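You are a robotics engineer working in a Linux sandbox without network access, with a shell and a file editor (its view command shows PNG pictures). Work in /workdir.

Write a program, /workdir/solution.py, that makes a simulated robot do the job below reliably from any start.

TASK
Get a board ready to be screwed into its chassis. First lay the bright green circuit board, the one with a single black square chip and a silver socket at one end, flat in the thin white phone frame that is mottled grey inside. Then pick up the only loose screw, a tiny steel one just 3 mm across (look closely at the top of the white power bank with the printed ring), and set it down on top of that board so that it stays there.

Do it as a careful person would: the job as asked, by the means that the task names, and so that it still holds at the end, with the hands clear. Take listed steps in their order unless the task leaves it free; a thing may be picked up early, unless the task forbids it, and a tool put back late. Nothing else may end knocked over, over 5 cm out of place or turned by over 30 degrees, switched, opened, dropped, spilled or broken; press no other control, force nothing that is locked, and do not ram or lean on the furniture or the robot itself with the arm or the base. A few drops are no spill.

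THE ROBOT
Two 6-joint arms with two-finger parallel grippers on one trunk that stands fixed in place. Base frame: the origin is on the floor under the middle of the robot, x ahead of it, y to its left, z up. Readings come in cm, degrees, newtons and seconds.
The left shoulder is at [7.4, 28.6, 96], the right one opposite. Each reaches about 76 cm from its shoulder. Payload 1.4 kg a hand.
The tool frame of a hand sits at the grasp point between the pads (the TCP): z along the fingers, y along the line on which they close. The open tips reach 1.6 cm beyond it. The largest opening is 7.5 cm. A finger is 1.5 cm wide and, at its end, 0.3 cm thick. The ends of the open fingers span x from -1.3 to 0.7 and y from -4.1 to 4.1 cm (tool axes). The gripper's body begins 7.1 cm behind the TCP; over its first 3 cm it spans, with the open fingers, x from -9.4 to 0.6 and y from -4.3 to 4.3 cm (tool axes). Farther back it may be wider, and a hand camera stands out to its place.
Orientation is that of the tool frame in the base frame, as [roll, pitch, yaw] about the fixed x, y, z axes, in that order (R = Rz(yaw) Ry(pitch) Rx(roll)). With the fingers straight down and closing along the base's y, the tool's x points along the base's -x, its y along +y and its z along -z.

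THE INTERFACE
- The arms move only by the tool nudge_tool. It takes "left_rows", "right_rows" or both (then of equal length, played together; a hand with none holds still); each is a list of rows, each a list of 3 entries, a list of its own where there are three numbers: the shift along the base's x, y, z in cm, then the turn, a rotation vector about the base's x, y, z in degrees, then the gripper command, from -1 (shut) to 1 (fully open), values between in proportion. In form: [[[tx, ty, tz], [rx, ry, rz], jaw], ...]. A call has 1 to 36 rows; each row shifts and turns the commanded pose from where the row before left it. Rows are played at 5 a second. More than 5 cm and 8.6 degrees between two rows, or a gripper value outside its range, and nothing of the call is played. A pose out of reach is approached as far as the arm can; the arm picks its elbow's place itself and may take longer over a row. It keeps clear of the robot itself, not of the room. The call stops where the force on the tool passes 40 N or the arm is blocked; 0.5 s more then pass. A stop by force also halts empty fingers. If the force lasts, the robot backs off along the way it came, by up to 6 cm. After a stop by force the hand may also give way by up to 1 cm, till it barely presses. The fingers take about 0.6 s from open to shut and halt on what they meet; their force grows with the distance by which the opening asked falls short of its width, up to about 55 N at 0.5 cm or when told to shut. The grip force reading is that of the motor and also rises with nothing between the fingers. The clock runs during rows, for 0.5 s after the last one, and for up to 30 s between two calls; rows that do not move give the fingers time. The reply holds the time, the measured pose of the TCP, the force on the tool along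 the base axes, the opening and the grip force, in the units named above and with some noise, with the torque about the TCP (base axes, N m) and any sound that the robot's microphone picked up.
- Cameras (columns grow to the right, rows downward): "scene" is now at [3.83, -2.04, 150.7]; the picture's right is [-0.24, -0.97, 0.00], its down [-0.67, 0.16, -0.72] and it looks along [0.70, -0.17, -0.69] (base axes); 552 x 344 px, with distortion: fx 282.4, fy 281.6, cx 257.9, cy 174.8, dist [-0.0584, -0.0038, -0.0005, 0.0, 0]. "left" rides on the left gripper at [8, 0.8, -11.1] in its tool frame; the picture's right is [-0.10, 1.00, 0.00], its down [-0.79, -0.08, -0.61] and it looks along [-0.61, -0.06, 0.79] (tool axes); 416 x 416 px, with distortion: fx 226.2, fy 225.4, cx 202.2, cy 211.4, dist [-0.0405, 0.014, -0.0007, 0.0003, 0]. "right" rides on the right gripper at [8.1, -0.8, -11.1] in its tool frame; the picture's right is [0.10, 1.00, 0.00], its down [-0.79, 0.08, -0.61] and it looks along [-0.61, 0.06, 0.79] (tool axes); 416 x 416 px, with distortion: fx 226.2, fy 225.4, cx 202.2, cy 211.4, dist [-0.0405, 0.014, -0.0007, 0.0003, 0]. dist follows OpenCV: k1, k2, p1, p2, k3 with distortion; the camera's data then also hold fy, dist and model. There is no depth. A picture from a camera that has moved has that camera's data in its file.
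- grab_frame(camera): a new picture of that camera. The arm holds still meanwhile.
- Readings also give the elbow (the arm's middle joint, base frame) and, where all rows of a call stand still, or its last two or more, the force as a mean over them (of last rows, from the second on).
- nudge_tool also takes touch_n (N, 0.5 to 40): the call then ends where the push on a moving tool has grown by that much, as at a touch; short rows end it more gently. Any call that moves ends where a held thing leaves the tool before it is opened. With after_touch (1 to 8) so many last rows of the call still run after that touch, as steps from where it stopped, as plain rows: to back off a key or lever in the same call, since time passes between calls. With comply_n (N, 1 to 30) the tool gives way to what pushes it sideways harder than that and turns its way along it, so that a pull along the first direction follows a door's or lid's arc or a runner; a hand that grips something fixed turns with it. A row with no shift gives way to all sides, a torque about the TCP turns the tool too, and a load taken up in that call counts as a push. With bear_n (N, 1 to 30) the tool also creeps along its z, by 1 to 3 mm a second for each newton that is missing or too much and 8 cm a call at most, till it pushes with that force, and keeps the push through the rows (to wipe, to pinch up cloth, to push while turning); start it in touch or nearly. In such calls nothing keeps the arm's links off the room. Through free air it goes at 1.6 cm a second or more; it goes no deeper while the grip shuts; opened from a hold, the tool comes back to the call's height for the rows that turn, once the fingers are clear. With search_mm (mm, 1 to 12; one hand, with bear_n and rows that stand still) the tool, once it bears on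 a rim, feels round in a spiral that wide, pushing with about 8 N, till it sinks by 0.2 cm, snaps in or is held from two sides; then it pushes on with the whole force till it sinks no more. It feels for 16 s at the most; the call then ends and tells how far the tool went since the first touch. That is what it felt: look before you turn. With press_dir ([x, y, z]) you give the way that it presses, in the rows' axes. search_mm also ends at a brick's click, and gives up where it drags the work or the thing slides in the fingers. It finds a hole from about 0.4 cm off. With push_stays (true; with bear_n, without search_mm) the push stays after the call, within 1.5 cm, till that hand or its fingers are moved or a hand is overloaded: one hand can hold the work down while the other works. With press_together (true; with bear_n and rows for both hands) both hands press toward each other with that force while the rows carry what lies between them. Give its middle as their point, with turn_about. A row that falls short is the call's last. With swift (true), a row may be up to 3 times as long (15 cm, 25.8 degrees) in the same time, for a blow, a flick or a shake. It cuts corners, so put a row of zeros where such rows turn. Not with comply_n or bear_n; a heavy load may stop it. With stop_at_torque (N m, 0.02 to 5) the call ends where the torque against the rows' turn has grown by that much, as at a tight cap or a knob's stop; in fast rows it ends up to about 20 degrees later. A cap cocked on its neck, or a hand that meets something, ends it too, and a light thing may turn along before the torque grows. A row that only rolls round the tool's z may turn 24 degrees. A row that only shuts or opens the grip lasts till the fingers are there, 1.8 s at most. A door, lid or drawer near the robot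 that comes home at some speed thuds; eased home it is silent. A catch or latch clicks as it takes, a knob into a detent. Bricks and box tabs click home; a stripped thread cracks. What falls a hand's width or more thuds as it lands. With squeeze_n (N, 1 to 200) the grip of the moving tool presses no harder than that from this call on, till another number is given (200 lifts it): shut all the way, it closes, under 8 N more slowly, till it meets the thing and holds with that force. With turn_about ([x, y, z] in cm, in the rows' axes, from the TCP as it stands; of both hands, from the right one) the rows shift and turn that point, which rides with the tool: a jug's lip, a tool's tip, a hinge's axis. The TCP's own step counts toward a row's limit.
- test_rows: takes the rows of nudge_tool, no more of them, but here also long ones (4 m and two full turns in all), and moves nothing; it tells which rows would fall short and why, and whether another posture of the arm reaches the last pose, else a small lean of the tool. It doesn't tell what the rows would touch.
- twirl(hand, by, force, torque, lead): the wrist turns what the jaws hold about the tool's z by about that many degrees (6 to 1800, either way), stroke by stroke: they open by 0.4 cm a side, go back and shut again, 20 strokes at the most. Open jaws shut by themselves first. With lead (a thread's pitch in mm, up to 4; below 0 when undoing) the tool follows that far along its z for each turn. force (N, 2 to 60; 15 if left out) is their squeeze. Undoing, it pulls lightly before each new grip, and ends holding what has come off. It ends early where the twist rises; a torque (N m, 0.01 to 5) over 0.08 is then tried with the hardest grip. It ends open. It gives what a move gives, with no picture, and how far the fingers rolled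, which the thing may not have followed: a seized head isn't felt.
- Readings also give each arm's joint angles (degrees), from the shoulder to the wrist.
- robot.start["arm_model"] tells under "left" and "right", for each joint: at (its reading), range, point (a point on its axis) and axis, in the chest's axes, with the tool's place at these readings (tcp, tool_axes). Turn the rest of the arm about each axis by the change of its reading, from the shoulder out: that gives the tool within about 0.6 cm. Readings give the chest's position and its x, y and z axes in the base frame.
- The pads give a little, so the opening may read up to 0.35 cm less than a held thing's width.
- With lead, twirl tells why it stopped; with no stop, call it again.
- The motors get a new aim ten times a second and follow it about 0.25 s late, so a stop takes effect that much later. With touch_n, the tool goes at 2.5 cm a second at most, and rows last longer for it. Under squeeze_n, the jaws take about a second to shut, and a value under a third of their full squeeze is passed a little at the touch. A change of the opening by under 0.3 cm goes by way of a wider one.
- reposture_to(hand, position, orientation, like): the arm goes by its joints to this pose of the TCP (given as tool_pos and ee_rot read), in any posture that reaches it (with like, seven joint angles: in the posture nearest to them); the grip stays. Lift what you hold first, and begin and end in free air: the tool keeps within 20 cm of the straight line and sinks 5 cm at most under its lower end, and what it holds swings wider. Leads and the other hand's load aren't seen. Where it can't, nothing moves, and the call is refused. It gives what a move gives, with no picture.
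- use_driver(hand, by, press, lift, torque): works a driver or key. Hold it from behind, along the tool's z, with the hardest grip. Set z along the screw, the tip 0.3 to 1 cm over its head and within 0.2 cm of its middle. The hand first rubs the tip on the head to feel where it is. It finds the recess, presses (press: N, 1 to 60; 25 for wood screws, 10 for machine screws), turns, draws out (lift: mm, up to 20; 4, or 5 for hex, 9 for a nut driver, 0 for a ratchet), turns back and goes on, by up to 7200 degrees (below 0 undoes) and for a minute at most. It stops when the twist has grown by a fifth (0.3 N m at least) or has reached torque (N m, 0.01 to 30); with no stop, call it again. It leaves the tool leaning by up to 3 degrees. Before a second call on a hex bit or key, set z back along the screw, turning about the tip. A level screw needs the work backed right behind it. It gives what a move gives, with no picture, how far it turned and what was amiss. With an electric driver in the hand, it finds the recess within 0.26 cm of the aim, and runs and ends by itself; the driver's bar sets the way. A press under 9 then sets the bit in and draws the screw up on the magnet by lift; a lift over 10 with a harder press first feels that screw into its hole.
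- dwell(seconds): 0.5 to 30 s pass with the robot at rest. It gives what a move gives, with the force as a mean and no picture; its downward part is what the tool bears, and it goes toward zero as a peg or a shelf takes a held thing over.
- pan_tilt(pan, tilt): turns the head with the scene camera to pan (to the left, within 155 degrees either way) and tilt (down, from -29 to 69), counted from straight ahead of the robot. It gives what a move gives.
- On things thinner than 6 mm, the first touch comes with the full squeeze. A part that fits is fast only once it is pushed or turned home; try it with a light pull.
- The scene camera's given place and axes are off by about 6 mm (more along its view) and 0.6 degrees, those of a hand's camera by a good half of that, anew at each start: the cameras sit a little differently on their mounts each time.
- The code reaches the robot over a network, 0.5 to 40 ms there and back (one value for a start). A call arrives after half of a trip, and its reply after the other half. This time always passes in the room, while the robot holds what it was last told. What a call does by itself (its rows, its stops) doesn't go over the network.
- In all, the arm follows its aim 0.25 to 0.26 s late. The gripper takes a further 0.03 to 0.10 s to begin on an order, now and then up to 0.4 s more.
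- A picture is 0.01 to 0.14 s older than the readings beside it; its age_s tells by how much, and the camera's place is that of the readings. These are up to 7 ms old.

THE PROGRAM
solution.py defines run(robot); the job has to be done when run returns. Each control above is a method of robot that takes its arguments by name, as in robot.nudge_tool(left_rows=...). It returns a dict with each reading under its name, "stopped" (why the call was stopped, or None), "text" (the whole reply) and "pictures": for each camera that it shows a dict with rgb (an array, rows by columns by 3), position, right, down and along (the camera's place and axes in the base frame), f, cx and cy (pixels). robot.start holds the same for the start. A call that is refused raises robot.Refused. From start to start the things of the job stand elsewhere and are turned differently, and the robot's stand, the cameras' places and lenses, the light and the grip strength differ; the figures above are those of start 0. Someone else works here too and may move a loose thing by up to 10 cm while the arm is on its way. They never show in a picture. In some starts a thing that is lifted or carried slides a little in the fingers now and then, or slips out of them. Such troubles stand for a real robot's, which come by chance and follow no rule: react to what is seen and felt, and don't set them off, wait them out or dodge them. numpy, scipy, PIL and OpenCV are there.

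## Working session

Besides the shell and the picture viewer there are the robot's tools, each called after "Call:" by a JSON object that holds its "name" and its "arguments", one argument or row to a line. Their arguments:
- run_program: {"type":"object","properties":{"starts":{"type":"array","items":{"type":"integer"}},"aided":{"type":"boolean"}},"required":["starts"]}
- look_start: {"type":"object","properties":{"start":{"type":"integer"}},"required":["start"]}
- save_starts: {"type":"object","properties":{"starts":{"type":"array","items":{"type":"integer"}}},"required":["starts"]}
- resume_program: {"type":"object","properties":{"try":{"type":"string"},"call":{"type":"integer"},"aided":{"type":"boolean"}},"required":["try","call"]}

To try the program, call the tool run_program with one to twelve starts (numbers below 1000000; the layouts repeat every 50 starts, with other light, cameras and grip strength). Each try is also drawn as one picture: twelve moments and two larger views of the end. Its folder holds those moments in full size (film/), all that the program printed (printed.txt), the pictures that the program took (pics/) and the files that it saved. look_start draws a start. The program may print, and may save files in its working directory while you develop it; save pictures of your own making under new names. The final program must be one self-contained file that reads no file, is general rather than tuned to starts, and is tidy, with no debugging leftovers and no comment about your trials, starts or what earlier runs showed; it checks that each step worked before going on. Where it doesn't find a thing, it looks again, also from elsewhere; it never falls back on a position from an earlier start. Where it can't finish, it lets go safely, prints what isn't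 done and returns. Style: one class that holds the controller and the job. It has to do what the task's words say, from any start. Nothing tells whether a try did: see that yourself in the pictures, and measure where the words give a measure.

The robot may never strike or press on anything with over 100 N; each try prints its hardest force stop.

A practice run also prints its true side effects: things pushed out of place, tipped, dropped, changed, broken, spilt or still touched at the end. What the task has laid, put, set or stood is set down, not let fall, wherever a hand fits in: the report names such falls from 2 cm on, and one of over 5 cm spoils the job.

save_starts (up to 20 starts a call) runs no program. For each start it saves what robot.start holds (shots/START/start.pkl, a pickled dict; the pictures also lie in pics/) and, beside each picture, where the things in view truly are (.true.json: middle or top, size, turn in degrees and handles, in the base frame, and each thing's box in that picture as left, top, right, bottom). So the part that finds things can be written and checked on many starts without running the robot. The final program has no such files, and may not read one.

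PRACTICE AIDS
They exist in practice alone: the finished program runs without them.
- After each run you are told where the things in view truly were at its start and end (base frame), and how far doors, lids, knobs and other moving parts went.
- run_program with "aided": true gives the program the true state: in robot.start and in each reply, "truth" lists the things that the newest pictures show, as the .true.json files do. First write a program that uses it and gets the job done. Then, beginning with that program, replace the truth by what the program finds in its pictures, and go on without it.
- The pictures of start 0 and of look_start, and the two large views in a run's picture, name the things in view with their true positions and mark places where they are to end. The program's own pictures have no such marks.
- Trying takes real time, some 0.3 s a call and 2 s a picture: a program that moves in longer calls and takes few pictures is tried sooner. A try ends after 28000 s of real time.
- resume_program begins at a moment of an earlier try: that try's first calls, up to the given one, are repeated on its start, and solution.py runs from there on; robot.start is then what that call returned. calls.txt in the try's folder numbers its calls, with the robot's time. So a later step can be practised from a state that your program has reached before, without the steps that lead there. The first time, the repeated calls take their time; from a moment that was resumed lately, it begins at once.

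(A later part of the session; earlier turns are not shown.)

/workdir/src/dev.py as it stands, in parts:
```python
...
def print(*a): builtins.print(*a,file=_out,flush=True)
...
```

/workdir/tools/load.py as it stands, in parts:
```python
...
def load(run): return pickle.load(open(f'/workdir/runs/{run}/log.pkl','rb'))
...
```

Call:
{"name": "run_program", "arguments": {
  "starts": [170,171,172,173,174,175,176,177],
  "aided": true
}}

```text
start 170: the program ran to its end; ended at 1021 s after 611 calls; force stops 0; side effects: loose screw was dropped, not set down; picture: runs/064_start170/film.png
truly, at the start (base frame, cm): charging board middle [44.5, -17.5, 76.3], turned 77.0 degrees; white phone frame middle [57.2, -7.6, 76.3], turned -116.0 degrees; wireless power bank middle [42.9, 15.0, 76.9], turned 0.0 degrees; power bank button middle [45.4, 6.9, 77.9], slid to -0.0 (shut 0.0, open 0.2); red opened phone middle [63.5, 7.0, 76.4], turned -90.0 degrees
truly, at the end (base frame, cm): charging board middle [44.5, -17.5, 76.3], turned 77.0 degrees; white phone frame middle [57.2, -7.6, 76.3], turned -116.0 degrees; hot plate dial middle [78.5, -7.8, 78.8], turned to -50.0 degrees (shut -50.0, open 50.0); charger power button middle [77.7, -28.2, 78.5], slid to -0.0 (shut 0.0, open 0.2); red opened phone middle [63.5, 7.0, 76.4], turned -90.0 degrees; battery charger middle [82.5, -25.0, 77.4], turned -90.0 degrees; charger lid middle [83.6, -24.9, 79.3], turned to -0.0 degrees (shut 0.0, open 105.0); screen hot plate middle [85.0, -2.0, 79.6], turned -90.0 degrees; hot plate power button middle [79.3, 4.8, 79.1], slid to -0.0 (shut 0.0, open 0.2); screen hot plate cord middle [95.5, -13.8, 78.3]; gold back cover middle [78.0, 15.5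, 76.3], turned -4.0 degrees; screen hot plate plug middle [99.0, -16.0, 87.0], turned -90.0 degrees; wireless power bank middle [43.2, 15.1, 76.9], turned -1.0 degrees; alcohol spray bottle middle [96.0, 5.5, 87.2], turned -90.0 degrees; cordless soldering iron middle [79.2, -46.5, 78.6], turned 0.0 degrees; battery charger cord middle [95.2, -31.4, 78.3]
truly, parts that move: power bank button slides from 0 (shut) to 2 (open) mm: -0 at the start, -0 to -0 on the way, -0 at the end; hot plate power button slides from 0 (shut) to 2 (open) mm: -0 at the start, -0 to -0 on the way, -0 at the end; hot plate dial turns from -50 (shut) to 50 (open) degrees: -50 at the start, -50 to -50 on the way, -50 at the end; charger lid turns from 0 (shut) to 105 (open) degrees: -0 at the start, -0 to -0 on the way, -0 at the end; charger power button slides from 0 (shut) to 2 (open) mm: -0 at the start, -0 to -0 on the way, -0 at the end; alcohol spray bottle trigger turns from 0 (shut) to 20 (open) degrees: -0 at the start, -0 to -0 on the way, -0 at the end; soldering iron power button slides from 0 (shut) to 2 (open) mm: -0 at the start, -0 to -0 on the way, -0 at the end

start 171: the program ran to its end; ended at 165 s after 117 calls; force stops 0; side effects: loose screw tipped; picture: runs/064_start171/film.png
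truly, at the start (base frame, cm): charging board middle [36.4, -8.7, 76.3], turned -123.0 degrees; white phone frame middle [48.0, -7.0, 76.3], turned -90.0 degrees; power bank button middle [45.4, 1.9, 77.9], slid to -0.0 (shut 0.0, open 0.2); wireless power bank middle [42.9, 10.0, 76.9], turned 0.0 degrees; red opened phone middle [63.5, 2.0, 76.4], turned -90.0 degrees
truly, at the end (base frame, cm): charging board middle [36.4, -8.7, 76.3], turned -123.0 degrees; white phone frame middle [48.0, -7.0, 76.3], turned -90.0 degrees; tiny loose screw middle [42.7, 11.7, 77.9], turned 151.0 degrees; wireless power bank middle [42.9, 9.9, 76.9], turned 0.0 degrees; power bank button middle [45.4, 1.8, 77.9], slid to -0.0 (shut 0.0, open 0.2); red opened phone middle [63.5, 2.0, 76.4], turned -90.0 degrees; gold back cover middle [78.0, 10.5, 76.3], turned -4.0 degrees; hot plate power button middle [79.3, -0.2, 79.1], slid to -0.0 (shut 0.0, open 0.2); hot plate dial middle [78.5, -12.8, 78.8], turned to -50.0 degrees (shut -50.0, open 50.0); dark grey phone middle [82.0, 28.4, 76.9], turned 13.0 degrees; beige rag middle [84.9, 22.3, 77.0], its own corners [[76.3, 25.9, 76.3], [79.9, 14.7, 76.2], [92.4, 19.5, 76.6], [90.2, 29.7, 76.8]], 73% lying open; screen hot plate middle [85.0, -7.0, 79.6], turned -90.0 degrees; yellow tester screwdriver middle [75.8, 42.1, 76.9], turned 40.0 degrees; green precision screwdriver middle [82.5, 37.1, 77.0], turned -6.0 degrees
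truly, parts that move: power bank button slides from 0 (shut) to 2 (open) mm: -0 at the start, -0 to -0 on the way, -0 at the end; hot plate dial turns from -50 (shut) to 50 (open) degrees: -50 at the start, -50 to -50 on the way, -50 at the end; hot plate power button slides from 0 (shut) to 2 (open) mm: -0 at the start, -0 to -0 on the way, -0 at the end

start 172: the program ran to its end; ended at 881 s after 587 calls; force stops 0; side effects: loose screw tipped; picture: runs/064_start172/film.png
truly, at the start (base frame, cm): charging board middle [35.3, -13.2, 76.3], turned -11.0 degrees; white phone frame middle [53.5, -5.1, 76.3], turned 18.0 degrees; power bank button middle [45.4, 11.9, 77.9], slid to -0.0 (shut 0.0, open 0.2); wireless power bank middle [42.9, 20.0, 76.9], turned 0.0 degrees; red opened phone middle [63.5, 12.0, 76.4], turned -90.0 degrees
truly, at the end (base frame, cm): charging board middle [35.3, -13.2, 76.3], turned -11.0 degrees; white phone frame middle [53.5, -5.1, 76.3], turned 18.0 degrees; tiny loose screw middle [37.2, 3.2, 76.1], turned -38.0 degrees; wireless power bank middle [43.2, 20.8, 76.9], turned 0.0 degrees; red opened phone middle [63.5, 12.0, 76.4], turned -90.0 degrees; hot plate dial middle [78.5, -2.8, 78.8], turned to -50.0 degrees (shut -50.0, open 50.0); hot plate power button middle [79.3, 9.8, 79.1], slid to -0.0 (shut 0.0, open 0.2); gold back cover middle [78.0, 20.5, 76.3], turned -4.0 degrees; screen hot plate middle [85.0, 3.0, 79.6], turned -90.0 degrees; battery charger middle [82.5, -20.0, 77.4], turned -90.0 degrees
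truly, parts that move: power bank button slides from 0 (shut) to 2 (open) mm: -0 at the start, -0 to -0 on the way, -0 at the end; hot plate power button slides from 0 (shut) to 2 (open) mm: -0 at the start, -0 to -0 on the way, -0 at the end; hot plate dial turns from -50 (shut) to 50 (open) degrees: -50 at the start, -50 to -50 on the way, -50 at the end; charger lid turns from 0 (shut) to 105 (open) degrees: -0 at the start, -0 to -0 on the way, -0 at the end

start 173: the program ran to its end; ended at 1233 s after 807 calls; force stops 0; side effects: none; picture: runs/064_start173/film.png
truly, at the start (base frame, cm): charging board middle [40.5, -29.1, 76.3], turned -76.0 degrees; white phone frame middle [54.9, -15.8, 76.3], turned 111.0 degrees; power bank button middle [50.4, 6.9, 77.9], slid to -0.0 (shut 0.0, open 0.2); wireless power bank middle [47.9, 15.0, 76.9], turned 0.0 degrees
truly, at the end (base frame, cm): charging board middle [40.5, -29.1, 76.3], turned -76.0 degrees; white phone frame middle [54.9, -15.8, 76.3], turned 111.0 degrees; tiny loose screw middle [41.8, 2.6, 76.1], turned -144.0 degrees; power bank button middle [50.8, 8.0, 77.9], slid to -0.0 (shut 0.0, open 0.2); wireless power bank middle [48.4, 16.1, 76.9], turned -1.0 degrees; red opened phone middle [68.5, 7.0, 76.4], turned -90.0 degrees; hot plate dial middle [83.5, -7.8, 78.8], turned to -50.0 degrees (shut -50.0, open 50.0); hot plate power button middle [84.3, 4.8, 79.1], slid to -0.0 (shut 0.0, open 0.2); gold back cover middle [83.0, 15.5, 76.3], turned -4.0 degrees; screen hot plate middle [90.0, -2.0, 79.6], turned -90.0 degrees
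truly, parts that move: power bank button slides from 0 (shut) to 2 (open) mm: -0 at the start, -0 to -0 on the way, -0 at the end; hot plate dial turns from -50 (shut) to 50 (open) degrees: -50 at the start, -50 to -50 on the way, -50 at the end; hot plate power button slides from 0 (shut) to 2 (open) mm: -0 at the start, -0 to -0 on the way, -0 at the end

start 174: the program ran to its end; ended at 747 s after 440 calls; force stops 0; side effects: loose screw tipped; picture: runs/064_start174/film.png
truly, at the start (base frame, cm): charging board middle [37.6, -15.4, 76.3], turned -170.0 degrees; white phone frame middle [61.6, -11.4, 76.3], turned -66.0 degrees; wireless power bank middle [47.9, 10.0, 76.9], turned 0.0 degrees; power bank button middle [50.4, 1.9, 77.9], slid to -0.0 (shut 0.0, open 0.2); red opened phone middle [68.5, 2.0, 76.4], turned -90.0 degrees
truly, at the end (base frame, cm): charging board middle [37.6, -15.4, 76.3], turned -170.0 degrees; white phone frame middle [61.6, -11.4, 76.3], turned -66.0 degrees; hot plate dial middle [83.5, -12.8, 78.8], turned to -50.0 degrees (shut -50.0, open 50.0); charger power button middle [82.7, -33.2, 78.5], slid to -0.0 (shut 0.0, open 0.2); red opened phone middle [68.5, 2.0, 76.4], turned -90.0 degrees; battery charger middle [87.5, -30.0, 77.4], turned -90.0 degrees; charger lid middle [88.6, -29.9, 79.3], turned to -0.0 degrees (shut 0.0, open 105.0); screen hot plate middle [90.0, -7.0, 79.6], turned -90.0 degrees; hot plate power button middle [84.3, -0.2, 79.1], slid to -0.0 (shut 0.0, open 0.2); screen hot plate cord middle [100.5, -18.8, 78.3]; gold back cover middle [83.0, 10.5, 76.3], turned -4.0 degrees; screen hot plate plug middle [104.0, -21.0, 87.0], turned -90.0 degrees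; alcohol spray bottle middle [101.0, 0.5, 87.2], turned -90.0 degrees; battery charger cord middle [100.2, -36.4, 78.3]; cordless soldering iron middle [84.2, -51.5, 78.6], turned 0.0 degrees; wireless power bank middle [47.9, 9.9, 76.9], turned 0.0 degrees
truly, parts that move: power bank button slides from 0 (shut) to 2 (open) mm: -0 at the start, -0 to -0 on the way, -0 at the end; hot plate power button slides from 0 (shut) to 2 (open) mm: -0 at the start, -0 to -0 on the way, -0 at the end; hot plate dial turns from -50 (shut) to 50 (open) degrees: -50 at the start, -50 to -50 on the way, -50 at the end; charger lid turns from 0 (shut) to 105 (open) degrees: -0 at the start, -0 to -0 on the way, -0 at the end; alcohol spray bottle trigger turns from 0 (shut) to 20 (open) degrees: -0 at the start, -0 to -0 on the way, -0 at the end; charger power button slides from 0 (shut) to 2 (open) mm: -0 at the start, -0 to -0 on the way, -0 at the end; right mat lid turns from 0 (shut) to 142 (open) degrees: -0 at the start, -0 to -0 on the way, -0 at the end; soldering iron power button slides from 0 (shut) to 2 (open) mm: -0 at the start, -0 to -0 on the way, -0 at the end

start 175: the program ran to its end; ended at 1154 s after 699 calls; force stops 2, the hardest at 40 N; side effects: none; picture: runs/064_start175/film.png
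truly, at the start (base frame, cm): charging board middle [36.0, -20.6, 76.3], turned 142.0 degrees; white phone frame middle [41.7, -6.8, 76.3], turned -23.0 degrees; power bank button middle [45.4, 6.9, 77.9], slid to -0.0 (shut 0.0, open 0.2); wireless power bank middle [42.9, 15.0, 76.9], turned 0.0 degrees; red opened phone middle [63.5, 7.0, 76.4], turned -90.0 degrees
truly, at the end (base frame, cm): charging board middle [36.0, -20.6, 76.3], turned 142.0 degrees; white phone frame middle [41.7, -6.8, 76.3], turned -23.0 degrees; tiny loose screw middle [47.5, 1.6, 76.1], turned -85.0 degrees; power bank button middle [45.4, 6.6, 77.9], slid to -0.0 (shut 0.0, open 0.2); red opened phone middle [63.5, 7.0, 76.4], turned -90.0 degrees; wireless power bank middle [42.9, 14.7, 76.9], turned 0.0 degrees; hot plate dial middle [78.5, -7.8, 78.8], turned to -50.0 degrees (shut -50.0, open 50.0); hot plate power button middle [79.3, 4.8, 79.1], slid to -0.0 (shut 0.0, open 0.2); gold back cover middle [78.0, 15.5, 76.3], turned -4.0 degrees; screen hot plate middle [85.0, -2.0, 79.6], turned -90.0 degrees; battery charger middle [82.5, -25.0, 77.4], turned -90.0 degrees; charger lid middle [83.6, -24.9, 79.3], turned to -0.0 degrees (shut 0.0, open 105.0); beige rag middle [84.9, 27.3, 77.0], its own corners [[76.3, 30.9, 76.3], [79.9, 19.7, 76.2], [92.4, 24.5, 76.6], [90.2, 34.7, 76.8]], 73% lying open; alcohol spray bottle middle [96.0, 5.5, 87.2], turned -90.0 degrees; screen hot plate cord middle [95.5, -13.8, 78.3]
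truly, parts that move: power bank button slides from 0 (shut) to 2 (open) mm: -0 at the start, -0 to -0 on the way, -0 at the end; hot plate dial turns from -50 (shut) to 50 (open) degrees: -50 at the start, -50 to -50 on the way, -50 at the end; hot plate power button slides from 0 (shut) to 2 (open) mm: -0 at the start, -0 to -0 on the way, -0 at the end; charger lid turns from 0 (shut) to 105 (open) degrees: -0 at the start, -0 to -0 on the way, -0 at the end; alcohol spray bottle trigger turns from 0 (shut) to 20 (open) degrees: -0 at the start, -0 to -0 on the way, -0 at the end; charger power button slides from 0 (shut) to 2 (open) mm: -0 at the start, -0 to -0 on the way, -0 at the end

start 176: the program ran to its end; ended at 72 s after 50 calls; force stops 0; side effects: loose screw tipped; picture: runs/064_start176/film.png
truly, at the start (base frame, cm): charging board middle [37.4, -21.1, 76.3], turned 78.0 degrees; white phone frame middle [50.2, -6.0, 76.3], turned 161.0 degrees; wireless power bank middle [47.9, 15.0, 76.9], turned 0.0 degrees; power bank button middle [50.4, 6.9, 77.9], slid to -0.0 (shut 0.0, open 0.2)
truly, at the end (base frame, cm): charging board middle [37.4, -21.1, 76.3], turned 78.0 degrees; white phone frame middle [50.2, -6.0, 76.3], turned 161.0 degrees; tiny loose screw middle [49.1, 16.7, 77.9], turned -96.0 degrees; wireless power bank middle [47.9, 15.0, 76.9], turned 0.0 degrees; power bank button middle [50.4, 6.9, 77.9], slid to -0.0 (shut 0.0, open 0.2); red opened phone middle [68.5, 7.0, 76.4], turned -90.0 degrees; gold back cover middle [83.0, 15.5, 76.3], turned -4.0 degrees; hot plate power button middle [84.3, 4.8, 79.1], slid to -0.0 (shut 0.0, open 0.2); hot plate dial middle [83.5, -7.8, 78.8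], turned to -50.0 degrees (shut -50.0, open 50.0); dark grey phone middle [87.0, 33.4, 76.9], turned 13.0 degrees; beige rag middle [89.9, 27.3, 77.0], its own corners [[81.3, 30.9, 76.3], [84.9, 19.7, 76.2], [97.4, 24.5, 76.6], [95.2, 34.7, 76.8]], 73% lying open; yellow tester screwdriver middle [80.8, 47.1, 76.9], turned 40.0 degrees; screen hot plate middle [90.0, -2.0, 79.6], turned -90.0 degrees; green precision screwdriver middle [87.5, 42.1, 77.0], turned -6.0 degrees; green lens cloth middle [94.9, 31.4, 76.4], its own corners [[92.0, 34.7, 76.3], [92.8, 27.8, 76.4], [93.0, 27.3, 76.5], [91.9, 34.2, 76.4]], 56% lying open
truly, parts that move: power bank button slides from 0 (shut) to 2 (open) mm: -0 at the start, -0 to -0 on the way, -0 at the end; hot plate dial turns from -50 (shut) to 50 (open) degrees: -50 at the start, -50 to -50 on the way, -50 at the end; hot plate power button slides from 0 (shut) to 2 (open) mm: -0 at the start, -0 to -0 on the way, -0 at the end

start 177: the program ran to its end; ended at 1039 s after 670 calls; force stops 0; side effects: loose screw tipped; picture: runs/064_start177/film.png
truly, at the start (base frame, cm): charging board middle [56.0, -27.9, 76.3], turned 62.0 degrees; white phone frame middle [57.9, -12.9, 76.3], turned -10.0 degrees; wireless power bank middle [47.9, 10.0, 76.9], turned 0.0 degrees; power bank button middle [50.4, 1.9, 77.9], slid to -0.0 (shut 0.0, open 0.2); red opened phone middle [68.5, 2.0, 76.4], turned -90.0 degrees
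truly, at the end (base frame, cm): charging board middle [56.0, -27.9, 76.3], turned 62.0 degrees; white phone frame middle [57.9, -12.9, 76.3], turned -10.0 degrees; tiny loose screw middle [44.2, -2.8, 76.2], turned -130.0 degrees; power bank button middle [51.9, 3.4, 77.9], slid to -0.0 (shut 0.0, open 0.2); wireless power bank middle [49.7, 11.6, 76.9], turned -2.0 degrees; red opened phone middle [68.5, 2.0, 76.4], turned -90.0 degrees; hot plate power button middle [84.3, -0.2, 79.1], slid to -0.0 (shut 0.0, open 0.2); gold back cover middle [83.0, 10.5, 76.3], turned -4.0 degrees; hot plate dial middle [83.5, -12.8, 78.8], turned to -50.0 degrees (shut -50.0, open 50.0); screen hot plate middle [90.0, -7.0, 79.6], turned -90.0 degrees
truly, parts that move: power bank button slides from 0 (shut) to 2 (open) mm: -0 at the start, -0 to -0 on the way, -0 at the end; hot plate dial turns from -50 (shut) to 50 (open) degrees: -50 at the start, -50 to -50 on the way, -50 at the end; hot plate power button slides from 0 (shut) to 2 (open) mm: -0 at the start, -0 to -0 on the way, -0 at the end
```

```bash
cd /workdir && grep -H CYCLE runs/064_*/out.txt | sed 's/runs.064_start//; s/.out.txt:CYCLE//' > /tmp/c64.txt; grep " X " /tmp/c64.txt | awk '{for(i=1;i<=NF;i++) if($i=="X") print $(i+1), $0}' | sort -n | cut -d' ' -f2- | sed 's/FAIL the_fingers_missed_the_screw/MISS/'; grep -v " X " /tmp/c64.txt
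```

```text
173 r wood  X -0.27 Y -0.11 pre 0.78(6s) > 0.00/0 rise 0.01 MISS -> tilt 0 off 0.7
172 l bank L 14  X -0.20 Y 0.03 pre 0.73(13s) > 0.05/11 rise 0.01 put 44 -> tilt 0 off 1.0
175 l wood  X -0.20 Y 0.13 pre 0.72(6s) > 0.00/0 rise 0.12 MISS -> tilt 0 off 0.2
173 l bank L 14  X -0.18 Y -0.04 pre 0.70(7s) > 0.03/14 rise -0.02 put 10 -> tilt 0 off 0.7
177 l bank L 14  X -0.11 Y 0.18 pre 0.70(6s) > 0.06/12 rise 0.07 put 10 -> tilt 0 off 2.7
173 l bank L 14  X -0.10 Y 0.13 pre 0.70(8s) > 0.03/14 rise -0.00 put 10 -> tilt 0 off 0.4
170 l wood L 14  X -0.09 Y -0.05 pre 0.75(6s) > 0.06/10 rise 0.03 put 34 -> tilt 0 off 0.7
175 r wood L 14  X -0.07 Y 0.00 pre 0.77(4s) > 0.07/9 rise 0.00 put 34 -> tilt 0 off 1.4
170 l bank  X -0.06 Y 0.01 pre 0.72(5s) > 0.00/1 rise 0.06 MISS -> tilt 0 off 0.3
173 l wood L 14  X -0.03 Y 0.16 pre 0.78(4s) > 0.06/7 rise -0.01 put 44  X -0.03 Y 0.16 pre 0.78(4s) > 0.06/7 rise -0.01 FAIL e_commanded_pose_is_now_the_measured_one -> tilt 0 off 1.5
173 l wood L 14  X -0.03 Y 0.16 pre 0.78(4s) > 0.06/7 rise -0.01 put 44  X -0.03 Y 0.16 pre 0.78(4s) > 0.06/7 rise -0.01 FAIL e_commanded_pose_is_now_the_measured_one -> tilt 0 off 1.5
174 r wood  X -0.03 Y 0.03 pre 0.74(3s) > 0.00/0 rise 0.08 MISS -> tilt 0 off 0.4
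175 l wood L 14  X -0.03 Y 0.07 pre 0.79(4s) > 0.10/5 rise -0.00 put 44 -> tilt 0 off 0.4
170 r wood L 14  X -0.01 Y -0.04 pre 0.72(3s) > 0.06/12 rise 0.00 put 34 -> tilt 0 off 1.1
171 l bank L 14  X -0.00 Y -0.07 pre 0.82(17s) > 0.09/4 rise -0.00 put 44 -> tilt 116 off 0.4
173 l wood L 14  X -0.00 Y -0.17 pre 0.78(3s) > 0.09/6 rise 0.00 put 44 -> tilt 0 off 0.6
176 l bank L 14  X 0.03 Y -0.03 pre 0.76(3s) > 0.07/8 rise 0.00 put 44 -> tilt 115 off 0.7
177 l bank  X 0.03 Y -0.22 pre 0.78(3s) > 0.00/0 rise 0.03 MISS -> tilt 0 off 0.6
174 l wood  X 0.04 Y 0.16 pre 0.80(4s) > 0.00/0 rise -0.01 MISS TROUBLE the screw is nowhere to be seen
170 l bank L 14  X 0.05 Y -0.05 pre 0.75(6s) > 0.06/8 rise -0.00 put 10 -> tilt 0 off 0.2
172 l bank  X 0.07 Y -0.01 pre 0.75(3s) > 0.00/0 rise 0.15 MISS -> tilt 0 off 0.0
173 l bank L 14  X 0.07 Y 0.08 pre 0.75(4s) > 0.06/10 rise 0.01 put 44 -> tilt 0 off 0.2
174 r wood  X 0.07 Y 0.22 pre 0.74(8s) > 0.00/0 rise 0.01 MISS -> tilt 0 off 1.2
177 r wood  X 0.07 Y -0.11 pre 0.74(3s) > 0.00/0 rise 0.10 MISS -> tilt 90 off 0.2
174 l bank L 14  X 0.08 Y -0.14 pre 0.70(6s) > 0.06/11 rise -0.02 put 10 -> tilt 0 off 0.8
177 l bank  X 0.08 Y 0.04 pre 0.74(8s) > 0.00/0 rise 0.08 MISS -> tilt 0 off 0.5
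170 l bank L 14  X 0.10 Y 0.13 pre 0.67(16s) > 0.03/16 rise -0.01 put 10 -> tilt 0 off 0.1
172 r wood  X 0.10 Y 0.10 pre 0.70(8s) > 0.00/0 rise 0.09 MISS -> tilt 0 off 0.8
175 l bank L 14  X 0.10 Y -0.10 pre 0.77(4s) > 0.07/6 rise 0.01 put 22 -> tilt 0 off 0.3
177 l bank L 14  X 0.10 Y -0.01 pre 0.74(4s) > 0.06/9 rise 0.02 put 44 -> tilt 0 off 0.6
177 l bank L 14  X 0.11 Y -0.00 pre 0.80(4s) > 0.08/5 rise -0.01 put 44 -> tilt 0 off 0.6
177 l bank L 14  X 0.12 Y 0.19 pre 0.72(6s) > 0.06/11 rise 0.01 put 34 -> tilt 0 off 0.4
171 l bank L 14  X 0.14 Y -0.04 pre 0.70(3s) > 0.05/12 rise -0.01 put 34 -> tilt 0 off 0.3
175 r wood  X 0.14 Y 0.01 pre 0.72(5s) > 0.00/0 rise 0.17 MISS -> tilt 0 off 1.9
172 l bank L 14  X 0.15 Y -0.19 pre 0.69(6s) > 0.04/15 rise 0.01 put 34 -> tilt 0 off 0.1
172 l wood L 14  X 0.15 Y 0.11 pre 0.76(6s) > 0.25/9 rise 0.00 HEAD -> tilt 116 off 0.4
173 r wood L 14  X 0.15 Y 0.03 pre 0.75(6s) > 0.06/8 rise 0.02 put 44 -> tilt 0 off 0.7
173 l bank L 14  X 0.16 Y -0.05 pre 0.75(4s) > 0.06/9 rise 0.00 put 10 -> tilt 0 off 0.1
175 l wood L 14  X 0.16 Y 0.10 pre 0.79(4s) > 0.10/4 rise -0.01 put 10 -> tilt 0 off 0.1
172 l bank L 14  X 0.17 Y 0.05 pre 0.78(3s) > 0.08/7 rise -0.00 put 22 -> tilt 0 off 0.1
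172 l bank  X 0.18 Y -0.05 pre 0.73(10s) > 0.00/0 rise 0.15 MISS -> tilt 0 off 0.3
175 r wood  X 0.18 Y -0.10 pre 0.79(3s) > 0.00/0 rise 0.25 MISS -> tilt 0 off 1.8
173 l wood L 14  X 0.19 Y 0.19 pre 0.70(6s) > 0.03/13 rise 0.06 put 22 -> tilt 0 off 0.3
170 l bank L 14  X 0.21 Y -0.11 pre 0.78(8s) > 0.06/7 rise -0.03 put 44 -> tilt 0 off 0.9
170 r wood L 14  X 0.21 Y -0.14 pre 0.70(4s) > 0.06/13 rise -0.01 put 22  X 0.21 Y -0.14 pre 0.70(4s) > 0.06/13 rise -0.01 FAIL the_screw_has_slipped_from_the_fingers TROUBLE the screw is nowhere to be seen
170 r wood L 14  X 0.21 Y -0.14 pre 0.70(4s) > 0.06/13 rise -0.01 put 22  X 0.21 Y -0.14 pre 0.70(4s) > 0.06/13 rise -0.01 FAIL the_screw_has_slipped_from_the_fingers TROUBLE the screw is nowhere to be seen
177 l bank  X 0.21 Y 0.03 pre 0.74(13s) > 0.00/0 rise 0.05 MISS -> tilt 0 off 0.4
170 l bank L 14  X 0.22 Y -0.14 pre 0.78(4s) > 0.06/8 rise 0.00 put 22 -> tilt 0 off 0.3
172 l wood L 14  X 0.22 Y -0.05 pre 0.77(13s) > 0.07/8 rise 0.00 put 34 -> tilt 0 off 0.4
173 l wood  X 0.22 Y -0.06 pre 0.75(6s) > 0.00/1 rise 0.13 MISS -> tilt 0 off 0.3
175 l wood L 14  X 0.22 Y -0.03 pre 0.77(9s) > 0.07/8 rise -0.00 put 44 -> tilt 0 off 0.4
173 r wood L 14  X 0.25 Y 0.07 pre 0.75(7s) > 0.03/17 rise -0.02 put 10 -> tilt 0 off 0.6
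173 l bank L 14  X 0.26 Y 0.15 pre 0.78(5s) > 0.06/6 rise -0.01 put 10 -> tilt 0 off 0.2
174 l bank L 14  X 0.26 Y -0.17 pre 0.77(4s) > 0.06/6 rise 0.00 put 22 -> tilt 0 off 0.5
175 l bank L 14  X 0.26 Y -0.09 pre 0.72(3s) > 0.05/10 rise 0.00 put 44 -> tilt 0 off 0.2
177 l bank  X 0.27 Y 0.09 pre 0.78(8s) > 0.00/1 rise 0.15 MISS -> tilt 0 off 0.5
175 l bank L 14  X 0.28 Y -0.02 pre 0.74(6s) > 0.05/8 rise -0.01 put 10 -> tilt 0 off 0.3
175 l bank L 14  X 0.28 Y -0.10 pre 0.72(3s) > 0.05/10 rise -0.01 put 34 -> tilt 0 off 0.2
172 l bank  X 0.30 Y 0.06 pre 0.70(4s) > 0.00/1 rise 0.16 MISS -> tilt 0 off 0.3
170 r wood L 14  X 0.31 Y 0.06 pre 0.70(11s) > 0.03/15 rise 0.03 put 22 -> tilt 0 off 1.3
174 l bank L 14  X 0.31 Y 0.05 pre 0.74(7s) > 0.06/9 rise -0.01 put 10 -> tilt 0 off 0.3
175 l bank L 14  X 0.31 Y 0.06 pre 0.79(3s) > 0.07/6 rise 0.01 put 22 -> tilt 0 off 0.3
174 l wood L 16  X 0.35 Y -0.08 pre 0.74(6s) > 0.22/18 rise -0.01 HEAD -> tilt 0 off 0.2
172 r wood L 14  X 0.36 Y -0.03 pre 0.73(6s) > 0.03/9 rise 0.02 put 34 -> tilt 0 off 0.6
174 l bank L 18  X 0.42 Y -0.22 pre 0.77(3s) > 0.06/7 rise 0.00 put 44 -> tilt 0 off 0.4
174 l bank  FAIL the_screw_is_no_longer_where_it_was -> tilt 0 off 8.8
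```

```bash
cd /workdir && cat > /tmp/g4.py <<'E'
import glob,re,sys,numpy as np
def parse(l):
    v=re.findall(r'\[([^\]]*)\]',l); f=lambda s:np.array([float(x) for x in s.replace(',',' ').split()])
    t=l.split(' op ')[1].split()
    return dict(true=f(v[-4]),lag=f(v[-3]),rot=f(v[-2]),F=f(v[-1]),op=float(t[0]),ff=float(t[1]),t=float(t[-1]))
R=[]
for f in sorted(sum((glob.glob('/workdir/runs/%s_*/out.txt'%r) for r in sys.argv[1:]),[])):
    L=open(f).read().splitlines(); down=pre=None
    for i,l in enumerate(L):
        s=l.strip()
        if s.startswith('down '): down=parse(l); tr=L[i-1]
        if s.startswith('jaw 0.7'): pre=parse(l)
        if s.startswith('jaw 0.0'):
            g=parse(l); k='HEAD' if g['op']>.15 else 'ok' if g['op']>.025 and g['ff']>1.5 else 'MISS'
            R.append((k,f[14:26],s.split()[2],down,pre,g,tr))
for k,f,h,d,p,g,tr in sorted(R,key=lambda r:r[0]):
    print(k,f[-3:],h,'z %.2f'%d['true'][2],'lagz %.2f'%d['lag'][2],'narrow',np.round(p['true']-d['true'],2),'grasp',np.round(g['true']-p['true'],2),'Fz %.1f %.1f %.1f'%(d['F'][2],p['F'][2],g['F'][2]),'dt %.1f'%(g['t']-p['t']),g['op'],g['ff'])
E
python3 /tmp/g4.py 064
```

```text
HEAD 172 l z 76.17 lagz 0.48 narrow [0.31 0.29 0.06] grasp [-0.01 -0.01  0.  ] Fz 6.5 0.4 0.2 dt 1.9 0.25 9.4
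HEAD 174 l z 76.57 lagz 0.59 narrow [ 0.19 -0.09  0.  ] grasp [0.07 0.03 0.  ] Fz 1.8 2.0 2.7 dt 1.3 0.22 18.0
MISS 170 l z 78.21 lagz 0.49 narrow [-0.03 -0.01 -0.1 ] grasp [ 0.02 -0.01  0.06] Fz 1.8 2.1 2.6 dt 1.3 0.0 1.1
MISS 172 l z 78.02 lagz 0.45 narrow [ 0.   -0.05 -0.06] grasp [ 0.1  -0.01  0.16] Fz 1.6 2.1 2.7 dt 1.4 0.0 0.1
MISS 172 l z 78.06 lagz 0.45 narrow [ 0.15 -0.04 -0.06] grasp [0.07 0.04 0.15] Fz 3.2 1.6 2.8 dt 1.4 0.0 0.0
MISS 172 l z 77.97 lagz 0.42 narrow [0.16 0.03 0.04] grasp [ 0.05 -0.04  0.16] Fz 2.8 3.9 4.2 dt 1.3 0.0 0.7
MISS 172 r z 75.76 lagz 0.49 narrow [ 0.12 -0.05 -0.02] grasp [0.06 0.09 0.09] Fz 1.3 1.3 2.2 dt 1.4 0.0 0.1
MISS 173 l z 76.35 lagz 0.57 narrow [ 0.1  -0.08 -0.01] grasp [0.07 0.03 0.13] Fz 4.8 2.8 3.5 dt 1.3 0.0 0.8
MISS 173 r z 76.37 lagz 0.50 narrow [ 0.16  0.18 -0.06] grasp [0.03 0.04 0.01] Fz 3.2 2.6 1.7 dt 1.3 0.0 0.1
MISS 174 r z 76.46 lagz 0.51 narrow [ 0.05 -0.05 -0.03] grasp [-0.03  0.05  0.01] Fz 1.7 1.6 1.2 dt 1.4 0.0 0.0
MISS 174 r z 76.37 lagz 0.51 narrow [-0.01  0.01 -0.01] grasp [0.05 0.02 0.08] Fz 0.6 1.7 2.2 dt 1.1 0.0 0.0
MISS 174 l z 76.70 lagz 0.68 narrow [ 0.08 -0.1  -0.12] grasp [ 0.06  0.07 -0.01] Fz 1.7 2.3 1.8 dt 1.3 0.0 0.1
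MISS 175 r z 76.54 lagz 0.53 narrow [ 0.   -0.02 -0.01] grasp [0.2  0.14 0.17] Fz 3.1 1.8 2.3 dt 1.3 0.0 0.0
MISS 177 l z 78.30 lagz 0.54 narrow [ 0.    0.   -0.11] grasp [0.02 0.   0.08] Fz 1.4 1.5 1.4 dt 1.1 0.0 0.1
MISS 177 l z 78.27 lagz 0.57 narrow [ 0.47 -0.18  0.02] grasp [0.   0.03 0.05] Fz 3.0 2.8 3.1 dt 1.4 0.0 0.0
MISS 177 l z 78.28 lagz 0.56 narrow [ 0.26  0.1  -0.17] grasp [0.01 0.04 0.03] Fz 3.7 3.5 3.7 dt 1.3 0.0 0.1
MISS 177 l z 78.07 lagz 0.60 narrow [0.42 0.08 0.19] grasp [ 0.14 -0.02  0.15] Fz 4.4 4.2 4.5 dt 1.3 0.0 1.0
MISS 177 r z 76.42 lagz 0.57 narrow [0. 0. 0.] grasp [ 0.11 -0.06  0.1 ] Fz 2.9 1.7 2.6 dt 1.3 0.0 0.0
ok 170 l z 78.22 lagz 0.48 narrow [-0.02 -0.2  -0.05] grasp [ 0.01  0.02 -0.01] Fz 2.3 1.6 1.8 dt 1.4 0.03 16.4
ok 170 l z 78.15 lagz 0.48 narrow [ 0.08  0.13 -0.06] grasp [0.01 0.   0.  ] Fz 4.5 3.4 3.5 dt 1.2 0.06 7.8
ok 170 l z 78.19 lagz 0.47 narrow [ 0.09  0.06 -0.07] grasp [0.02 0.04 0.  ] Fz 3.6 3.7 3.6 dt 1.1 0.06 8.2
ok 170 l z 78.15 lagz 0.49 narrow [0.23 0.07 0.01] grasp [ 0.03  0.05 -0.03] Fz 5.5 4.5 4.2 dt 1.3 0.06 7.3
ok 170 l z 76.43 lagz 0.51 narrow [ 0.33 -0.11  0.03] grasp [ 0.21 -0.28  0.03] Fz 4.9 4.7 4.2 dt 1.4 0.06 10.2
ok 170 r z 76.38 lagz 0.48 narrow [0.   0.01 0.  ] grasp [0.01 0.01 0.  ] Fz 0.8 1.1 1.2 dt 1.3 0.06 11.8
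ok 170 r z 76.42 lagz 0.51 narrow [ 0.14 -0.04 -0.01] grasp [-0.05  0.03  0.02] Fz 2.3 2.6 2.2 dt 1.3 0.03 15.3
ok 170 r z 76.38 lagz 0.50 narrow [ 0.01  0.1  -0.02] grasp [-0.02  0.03 -0.01] Fz 1.7 2.4 2.2 dt 1.3 0.06 12.8
ok 171 l z 78.04 lagz 0.47 narrow [ 0.05  0.01 -0.02] grasp [ 0.02  0.03 -0.01] Fz 1.4 1.4 0.8 dt 1.3 0.05 12.5
ok 171 l z 78.04 lagz 0.43 narrow [ 0.02 -0.07  0.  ] grasp [0.   0.01 0.  ] Fz 1.5 1.2 1.1 dt 1.1 0.09 3.8
ok 172 l z 78.02 lagz 0.46 narrow [ 0.09 -0.01 -0.03] grasp [0.02 0.02 0.  ] Fz 2.2 2.8 2.3 dt 1.3 0.08 7.2
ok 172 l z 78.04 lagz 0.45 narrow [ 0.11  0.08 -0.09] grasp [0.01 0.   0.01] Fz 2.4 3.6 1.8 dt 1.1 0.04 14.7
ok 172 l z 77.96 lagz 0.46 narrow [ 0.3  -0.02  0.03] grasp [ 0.12 -0.09  0.02] Fz 3.9 4.7 4.7 dt 1.4 0.05 10.7
ok 172 l z 76.50 lagz 0.48 narrow [ 0.19 -0.35  0.01] grasp [ 0.03 -0.01  0.  ] Fz 4.7 4.5 4.5 dt 1.3 0.07 8.2
ok 172 r z 76.47 lagz 0.50 narrow [ 0.07  0.13 -0.02] grasp [0.02 0.   0.02] Fz 3.0 2.3 2.0 dt 1.3 0.03 9.1
ok 173 l z 78.17 lagz 0.49 narrow [-0.01 -0.03 -0.03] grasp [ 0.    0.01 -0.01] Fz 2.2 1.5 1.5 dt 1.1 0.06 6.4
ok 173 l z 78.04 lagz 0.51 narrow [ 0.09 -0.02 -0.07] grasp [ 0.12 -0.04  0.01] Fz 2.5 1.6 1.9 dt 1.1 0.06 10.0
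ok 173 l z 78.03 lagz 0.52 narrow [ 0.15 -0.04  0.01] grasp [-0.01 -0.01  0.  ] Fz 2.7 2.9 2.0 dt 1.3 0.03 14.0
ok 173 l z 78.01 lagz 0.51 narrow [0.08 0.01 0.01] grasp [ 0.04 -0.06  0.  ] Fz 2.9 2.1 3.1 dt 1.3 0.06 9.3
ok 173 l z 78.01 lagz 0.49 narrow [ 0.16 -0.06  0.02] grasp [ 0.24 -0.07 -0.02] Fz 2.8 2.7 2.9 dt 1.3 0.03 14.1
ok 173 l z 76.38 lagz 0.54 narrow [ 0.1  -0.07 -0.01] grasp [0.02 0.   0.  ] Fz 3.5 2.5 2.5 dt 1.3 0.09 5.7
ok 173 r z 76.50 lagz 0.54 narrow [ 0.03 -0.05  0.02] grasp [-0.02  0.05 -0.02] Fz 1.6 1.8 1.4 dt 1.7 0.03 17.0
ok 173 l z 75.94 lagz 0.53 narrow [ 0.19  0.1  -0.04] grasp [ 0.03 -0.01  0.06] Fz 4.8 3.9 3.3 dt 1.1 0.03 13.4
ok 173 l z 75.87 lagz 0.48 narrow [0.25 0.1  0.03] grasp [ 0.04 -0.13 -0.01] Fz 3.3 3.9 3.6 dt 1.3 0.06 7.0
ok 173 r z 76.52 lagz 0.54 narrow [ 0.28  0.06 -0.03] grasp [-0.07  0.05  0.02] Fz 1.9 2.3 1.9 dt 1.3 0.06 7.8
ok 174 l z 78.48 lagz 0.57 narrow [0.09 0.02 0.  ] grasp [0.01 0.01 0.  ] Fz 2.0 1.2 1.0 dt 1.3 0.06 7.2
ok 174 l z 78.26 lagz 0.51 narrow [ 0.08  0.05 -0.03] grasp [0.03 0.05 0.  ] Fz 2.0 1.6 1.1 dt 1.3 0.06 6.0
ok 174 l z 78.25 lagz 0.53 narrow [ 0.05 -0.14 -0.03] grasp [-0.01 -0.02 -0.01] Fz 3.6 2.1 1.9 dt 1.4 0.06 9.3
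ok 174 l z 78.20 lagz 0.52 narrow [0.08 0.06 0.02] grasp [ 0.    0.   -0.02] Fz 2.8 1.8 2.2 dt 1.3 0.06 10.8
ok 175 l z 78.24 lagz 0.47 narrow [ 0.1   0.03 -0.02] grasp [-0.02 -0.02  0.  ] Fz 3.2 2.5 2.4 dt 1.3 0.05 10.0
ok 175 l z 78.26 lagz 0.46 narrow [ 0.05 -0.04 -0.04] grasp [ 0.08 -0.02  0.  ] Fz 2.7 2.0 1.8 dt 1.3 0.05 8.5
ok 175 l z 78.23 lagz 0.46 narrow [ 0.1   0.1  -0.03] grasp [ 0.04 -0.03  0.02] Fz 3.3 2.0 2.0 dt 1.3 0.07 6.1
ok 175 l z 78.08 lagz 0.46 narrow [0.22 0.02 0.11] grasp [0.02 0.01 0.01] Fz 4.3 3.2 2.8 dt 1.3 0.07 5.7
ok 175 l z 78.23 lagz 0.46 narrow [ 0.12  0.11 -0.03] grasp [ 0.01  0.   -0.01] Fz 3.2 3.4 3.0 dt 1.2 0.05 10.3
ok 175 l z 76.37 lagz 0.51 narrow [ 0.47 -0.23 -0.08] grasp [-0.01 -0.04  0.  ] Fz 3.5 3.5 3.8 dt 1.3 0.07 8.1
ok 175 l z 76.29 lagz 0.46 narrow [ 0.37 -0.37  0.03] grasp [-0.08 -0.09  0.  ] Fz 5.2 4.6 4.5 dt 1.3 0.1 4.7
ok 175 l z 76.14 lagz 0.48 narrow [0.02 0.01 0.14] grasp [-0.07 -0.09 -0.01] Fz 2.0 1.8 1.9 dt 1.1 0.1 4.3
ok 175 r z 76.20 lagz 0.56 narrow [-0.06  0.07 -0.03] grasp [-0.06  0.04  0.  ] Fz 3.6 2.8 2.5 dt 1.4 0.07 8.7
ok 176 l z 78.23 lagz 0.53 narrow [-0.03  0.01 -0.01] grasp [-0.01 -0.02  0.  ] Fz 2.1 1.8 1.8 dt 1.3 0.07 8.3
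ok 177 l z 78.21 lagz 0.55 narrow [0.15 0.05 0.01] grasp [ 0.16 -0.07  0.03] Fz 3.5 1.8 2.1 dt 1.3 0.06 8.7
ok 177 l z 78.07 lagz 0.56 narrow [ 0.32 -0.12  0.16] grasp [ 0.01 -0.02  0.01] Fz 2.3 2.3 2.4 dt 1.3 0.06 10.9
ok 177 l z 78.25 lagz 0.57 narrow [ 0.38  0.04 -0.01] grasp [ 0.03  0.03 -0.01] Fz 2.2 2.3 2.6 dt 1.3 0.08 5.1
ok 177 l z 78.16 lagz 0.60 narrow [0.28 0.2  0.08] grasp [ 0.48 -0.1   0.07] Fz 5.0 4.5 3.9 dt 1.2 0.06 12.2
```

```bash
cd /workdir && ls runs | cut -d_ -f1 | uniq -c | tail -15; for f in /tmp/t2[0-3].py; do echo "== $f"; head -c 1500 $f; done; python3 - <<'E'
import pickle
L=pickle.load(open('/workdir/runs/064_start173/log.pkl','rb'))
for e in L:
    if 'tiny loose screw' in e['truth']: print(e['truth']['tiny loose screw']); break
E
```

```text
     12 050
     12 051
     12 052
     12 053
      2 054
      1 055
      1 056
      1 057
      1 058
      1 059
      1 060
      1 061
      1 062
      8 063
      8 064
== /tmp/t20.py
class Wrap:
    def __init__(s,r):
        s.r=r; st=dict(r.start); st['pictures']={h:r.grab_frame(camera=h)['pictures'][h] for h in HANDS}
        if 'arm_model' not in st: st['arm_model']=pickle.load(open('/workdir/shots/0/start.pkl','rb'))['arm_model']
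        s.start=st
    def __getattr__(s,n): return getattr(s.r,n)
def body(j):
    j.get_ready(); j.survey(); F=j.places['frame']
    for off in ((0,0),(5,0),(-5,0),(0,5),(0,-5),(10,5),(-10,5),(10,-5),(-10,-5),(0,12),(0,-12)):
        P=apply(F,(*off,0.8)); h=j.nearer_hand(P)
        try:
            j.park(other_hand(h)); closeup(j,h,P,0,(5,3,1))
        except Exception as e: print(e)
        if 'tiny loose screw' in j.truth:
            print('SCREW in frame axes',apply(inverse(F),j.truth['tiny loose screw']['centre'])); break
    j.board_is_seated()
def run(robot): guarded(Wrap(robot),body)
== /tmp/t21.py
def closeup(j,h,P,turn=0,aheads=(7,5,3,1,-1)):
    y=j.bearing(h,P)+turn
    for ahead in aheads:
        for lean in range(22+2*ahead,48,3):
            T=resting_pose(apply(pose(P,(0,0,y)),(ahead,0,2.6)),y,lean)
            if j.reaches(h,T,5):
                j.travel(h,T); print('CLOSE',ahead,lean); v=j.look(h); j.orient(v,FRAME); return
class Wrap:
    def __init__(s,r):
        s.r=r; st=dict(r.start); st['pictures']={h:r.grab_frame(camera=h)['pictures'][h] for h in HANDS}
        if 'arm_model' not in st: st['arm_model']=pickle.load(open('/workdir/shots/0/start.pkl','rb'))['arm_model']
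        s.start=st
    def __getattr__(s,n): return getattr(s.r,n)
def body(j):
    j.get_ready(); j.survey(); F=j.places['frame']
    for off in ((0,0),(5,0),(-5,0),(0,5),(0,-5),(10,5),(-10,5),(10,-5),(-10,-5),(0,12),(0,-12)):
        P=apply(F,(*off,0.8)); h=j.nearer_hand(P)
        try:
            j.park(other_hand(h)); closeup(j,h,P,0,(5,3,1))
        except Exception as e: print(e)
        if 'tiny loose screw' in j.truth:
            print('SCREW in frame axes',apply(inverse(F),j.truth['tiny loose screw']['centre'])); break
    j.board_is_seated()
def run(robot): guarded(Wrap(robot),body)
== /tmp/t22.py
class Wrap:
    def __init__(s,r):
        s.r=r; st=dict(r.start); st['pictures']={h:r.grab_frame(camera=h)['pictures'][h] for h in HANDS}
        if 'arm_model' not in st: st['arm_model']=pickle.load(open('/workdir/shots/0/start.pkl','rb'))['arm_model']
        s.start=st
    def __getattr__(s,n): return getattr(s.r,n)
def body(j):
    print(j.state['text'][:900])
    j.look('left')
    P=np.array([55.6,13.5,76.]); j.travel('right',hand_pose((50,-5,90))); j.travel('right',j.viewpoint('right',P,None,30)); j.look('right')
def run(robot): guarded(Wrap(robot),body)
== /tmp/t23.py
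def run(robot):
    s=robot.start
    print({k:s[k] for k in s if k.startswith('left_')}); print([ (t['name'],t['centre'],t.get('tilt')) for t in s.get('truth',[]) if 'screw' in t['name']])
{'name': 'tiny loose screw', 'centre': [47.9, 16.9, 77.9], 'size': [0.3, 0.3, 0.3], 'yaw': -90.0, 'tilt': 0, 'foot_top_z': [77.8, 78.1]}
```

```bash
cd /workdir && for d in src_old1 src_old3 src_old5 src_old7 src_old8; do echo "== $d"; grep -h -A16 "def grasp\|def pinch\|def grip(" $d/*.py | grep -v '^--' | head -24; done; ls /tmp/t*.py; grep -l "set_jaw(h,0\.[0-3]\|set_jaw(h,\.[0-3]" /tmp/t*.py tools/*.py
```

```text
== src_old1
== src_old3
    def grasp(self, hand, thing):
        """Shut the fingers on the thing between them and lift it."""
        arm = self.arms[hand]
        self.set_jaw(hand, 0, squeeze_n=thing.squeeze)
        arm.load, arm.taken_at = thing, self.where(hand)
        if not self.holds(hand):
            self.release(hand)
            require(False, f"the fingers missed the {thing.name}")
        self.rise(hand)

    def holds(self, hand):
        arm = self.arms[hand]
        opening = self.state[hand + "_opening"] - arm.shut_reading
        return (arm.load is not None and self.state[hand + "_finger_force"] > 1.5
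                and 0.93 * arm.load.width - 0.38 < opening < arm.load.width + 0.4)

    def release(self, hand):
        def grip(hand, width, cost):
            cost += 0.3 * lean + 0.12 * max(0, lean - 30) ** 2
            return SimpleNamespace(name=BOARD.name, squeeze=15, pose=hand, width=width, cost=cost)

        for lean, yaw in itertools.product(range(6, 43, 6), (0, 180)):
            yield grip(resting_pose(SOCKET.foot, yaw + 90, lean), SOCKET.length, 0)
            yield grip(resting_pose(SOCKET.foot, yaw, lean), SOCKET.width, 12)
== src_old5
    def grasp(self, hand, thing):
        """Shut the fingers on the thing between them and lift it."""
        arm = self.arms[hand]
        with suppress(RuntimeError):
            self.set_jaw(hand, 0, squeeze_n=thing.squeeze)
        arm.load, arm.taken_at = thing, self.where(hand)
        if self.state["stopped"] or not self.holds(hand):
            self.release(hand)
            require(False, f"the fingers missed the {thing.name}")
        self.rise(hand)

    def gripped_width(self, hand):
        return self.state[hand + "_opening"] - self.arms[hand].shut_reading

    def holds(self, hand):
        load = self.arms[hand].load
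        return (load is not None and self.state[hand + "_finger_force"] > 1.5
        def grip(hand, width, cost):
            cost += 0.3 * lean + 0.12 * max(0, lean - 30) ** 2
            return SimpleNamespace(name=BOARD.name, squeeze=15, pose=hand, width=width, parting=width + 1.4, cost=cost)

        for lean, yaw in itertools.product(range(6, 43, 6), (0, 180)):
            yield grip(resting_pose(SOCKET.foot, yaw + 90, lean), SOCKET.length, 0)
            yield grip(resting_pose(SOCKET.foot, yaw, lean), SOCKET.width, 12)
== src_old7
    def grasp(self, hand, thing):
        """Shut the fingers on the thing between them and lift it; fingers that rise meanwhile have slid over it."""
        arm, height = self.arms[hand], self.reading(hand)[2, 3]
        with suppress(RuntimeError):
            self.set_jaw(hand, 0, squeeze_n=thing.squeeze)
        arm.load, arm.taken_at = thing, self.where(hand)
        slid_over = thing is SCREW and self.reading(hand)[2, 3] > height + 0.13
        if self.state["stopped"] or slid_over or not self.holds(hand):
            self.release(hand)
            require(False, f"the fingers missed the {thing.name}")
        self.rise(hand)

    def holds(self, hand):
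        """Whether the load is still there; one so thin that it sinks into the pads shows in the force alone."""
        arm = self.arms[hand]
        width, force = self.state[hand + "_opening"] - arm.shut_opening, self.state[hand + "_finger_force"]
        if arm.load is None or force < 1.5 or (width < PAD_GIVE and abs(force - arm.shut_force) < 2):
        def grip(hand, width, cost):
            cost += 0.3 * lean + 0.12 * max(0, lean - 30) ** 2
            return SimpleNamespace(name=BOARD.name, squeeze=15, pose=hand, width=width, parting=width + 1.4, cost=cost)

        for lean, yaw in itertools.product(range(6, 43, 6), (0, 180)):
            yield grip(resting_pose(SOCKET.foot, yaw + 90, lean), SOCKET.length, 0)
            yield grip(resting_pose(SOCKET.foot, yaw, lean), SOCKET.width, 12)
== src_old8
    def grasp(self, hand, thing):
        """Shut the fingers on the thing between them; fingers that rise meanwhile have slid over it."""
        arm, height = self.arms[hand], self.reading(hand)[2, 3]
        with suppress(RuntimeError):
            self.set_jaw(hand, 0, squeeze_n=thing.squeeze)
        arm.load, arm.taken_at = thing, self.where(hand)
        slid_over = thing is SCREW and self.reading(hand)[2, 3] > height + 0.13
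        if self.state["stopped"] or slid_over or not self.holds(hand):
            self.release(hand)
            require(False, f"the fingers missed the {thing.name}")

    def grip_reading(self, hand):
        return self.state[hand + "_opening"] - self.arms[hand].shut_opening, self.state[hand + "_finger_force"]

    def holds(self, hand):
        """Whether the load is still there; one so thin that it sinks into the pads shows in the force alone."""
        arm = self.arms[hand]
        def grip(hand, width, cost):
            cost += 0.3 * lean + 0.12 * max(0, lean - 30) ** 2
            return SimpleNamespace(name=BOARD.name, squeeze=15, pose=hand, width=width, parting=width + 1.4, cost=cost)

        for lean, yaw in itertools.product(range(6, 43, 6), (0, 180)):
            yield grip(resting_pose(SOCKET.foot, yaw + 90, lean), SOCKET.length, 0)
            yield grip(resting_pose(SOCKET.foot, yaw, lean), SOCKET.width, 12)
/tmp/t.py
/tmp/t1.py
/tmp/t10.py
/tmp/t11.py
/tmp/t12.py
/tmp/t13.py
/tmp/t14.py
/tmp/t15.py
/tmp/t16.py
/tmp/t17.py
/tmp/t18.py
/tmp/t19.py
/tmp/t2.py
/tmp/t20.py
/tmp/t21.py
/tmp/t22.py
/tmp/t23.py
/tmp/t24.py
/tmp/t25.py
/tmp/t3.py
/tmp/t4.py
/tmp/t5.py
/tmp/t6.py
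/tmp/t7.py
/tmp/t8.py
/tmp/t9.py
/tmp/t4.py
/tmp/t7.py
/tmp/t9.py
```

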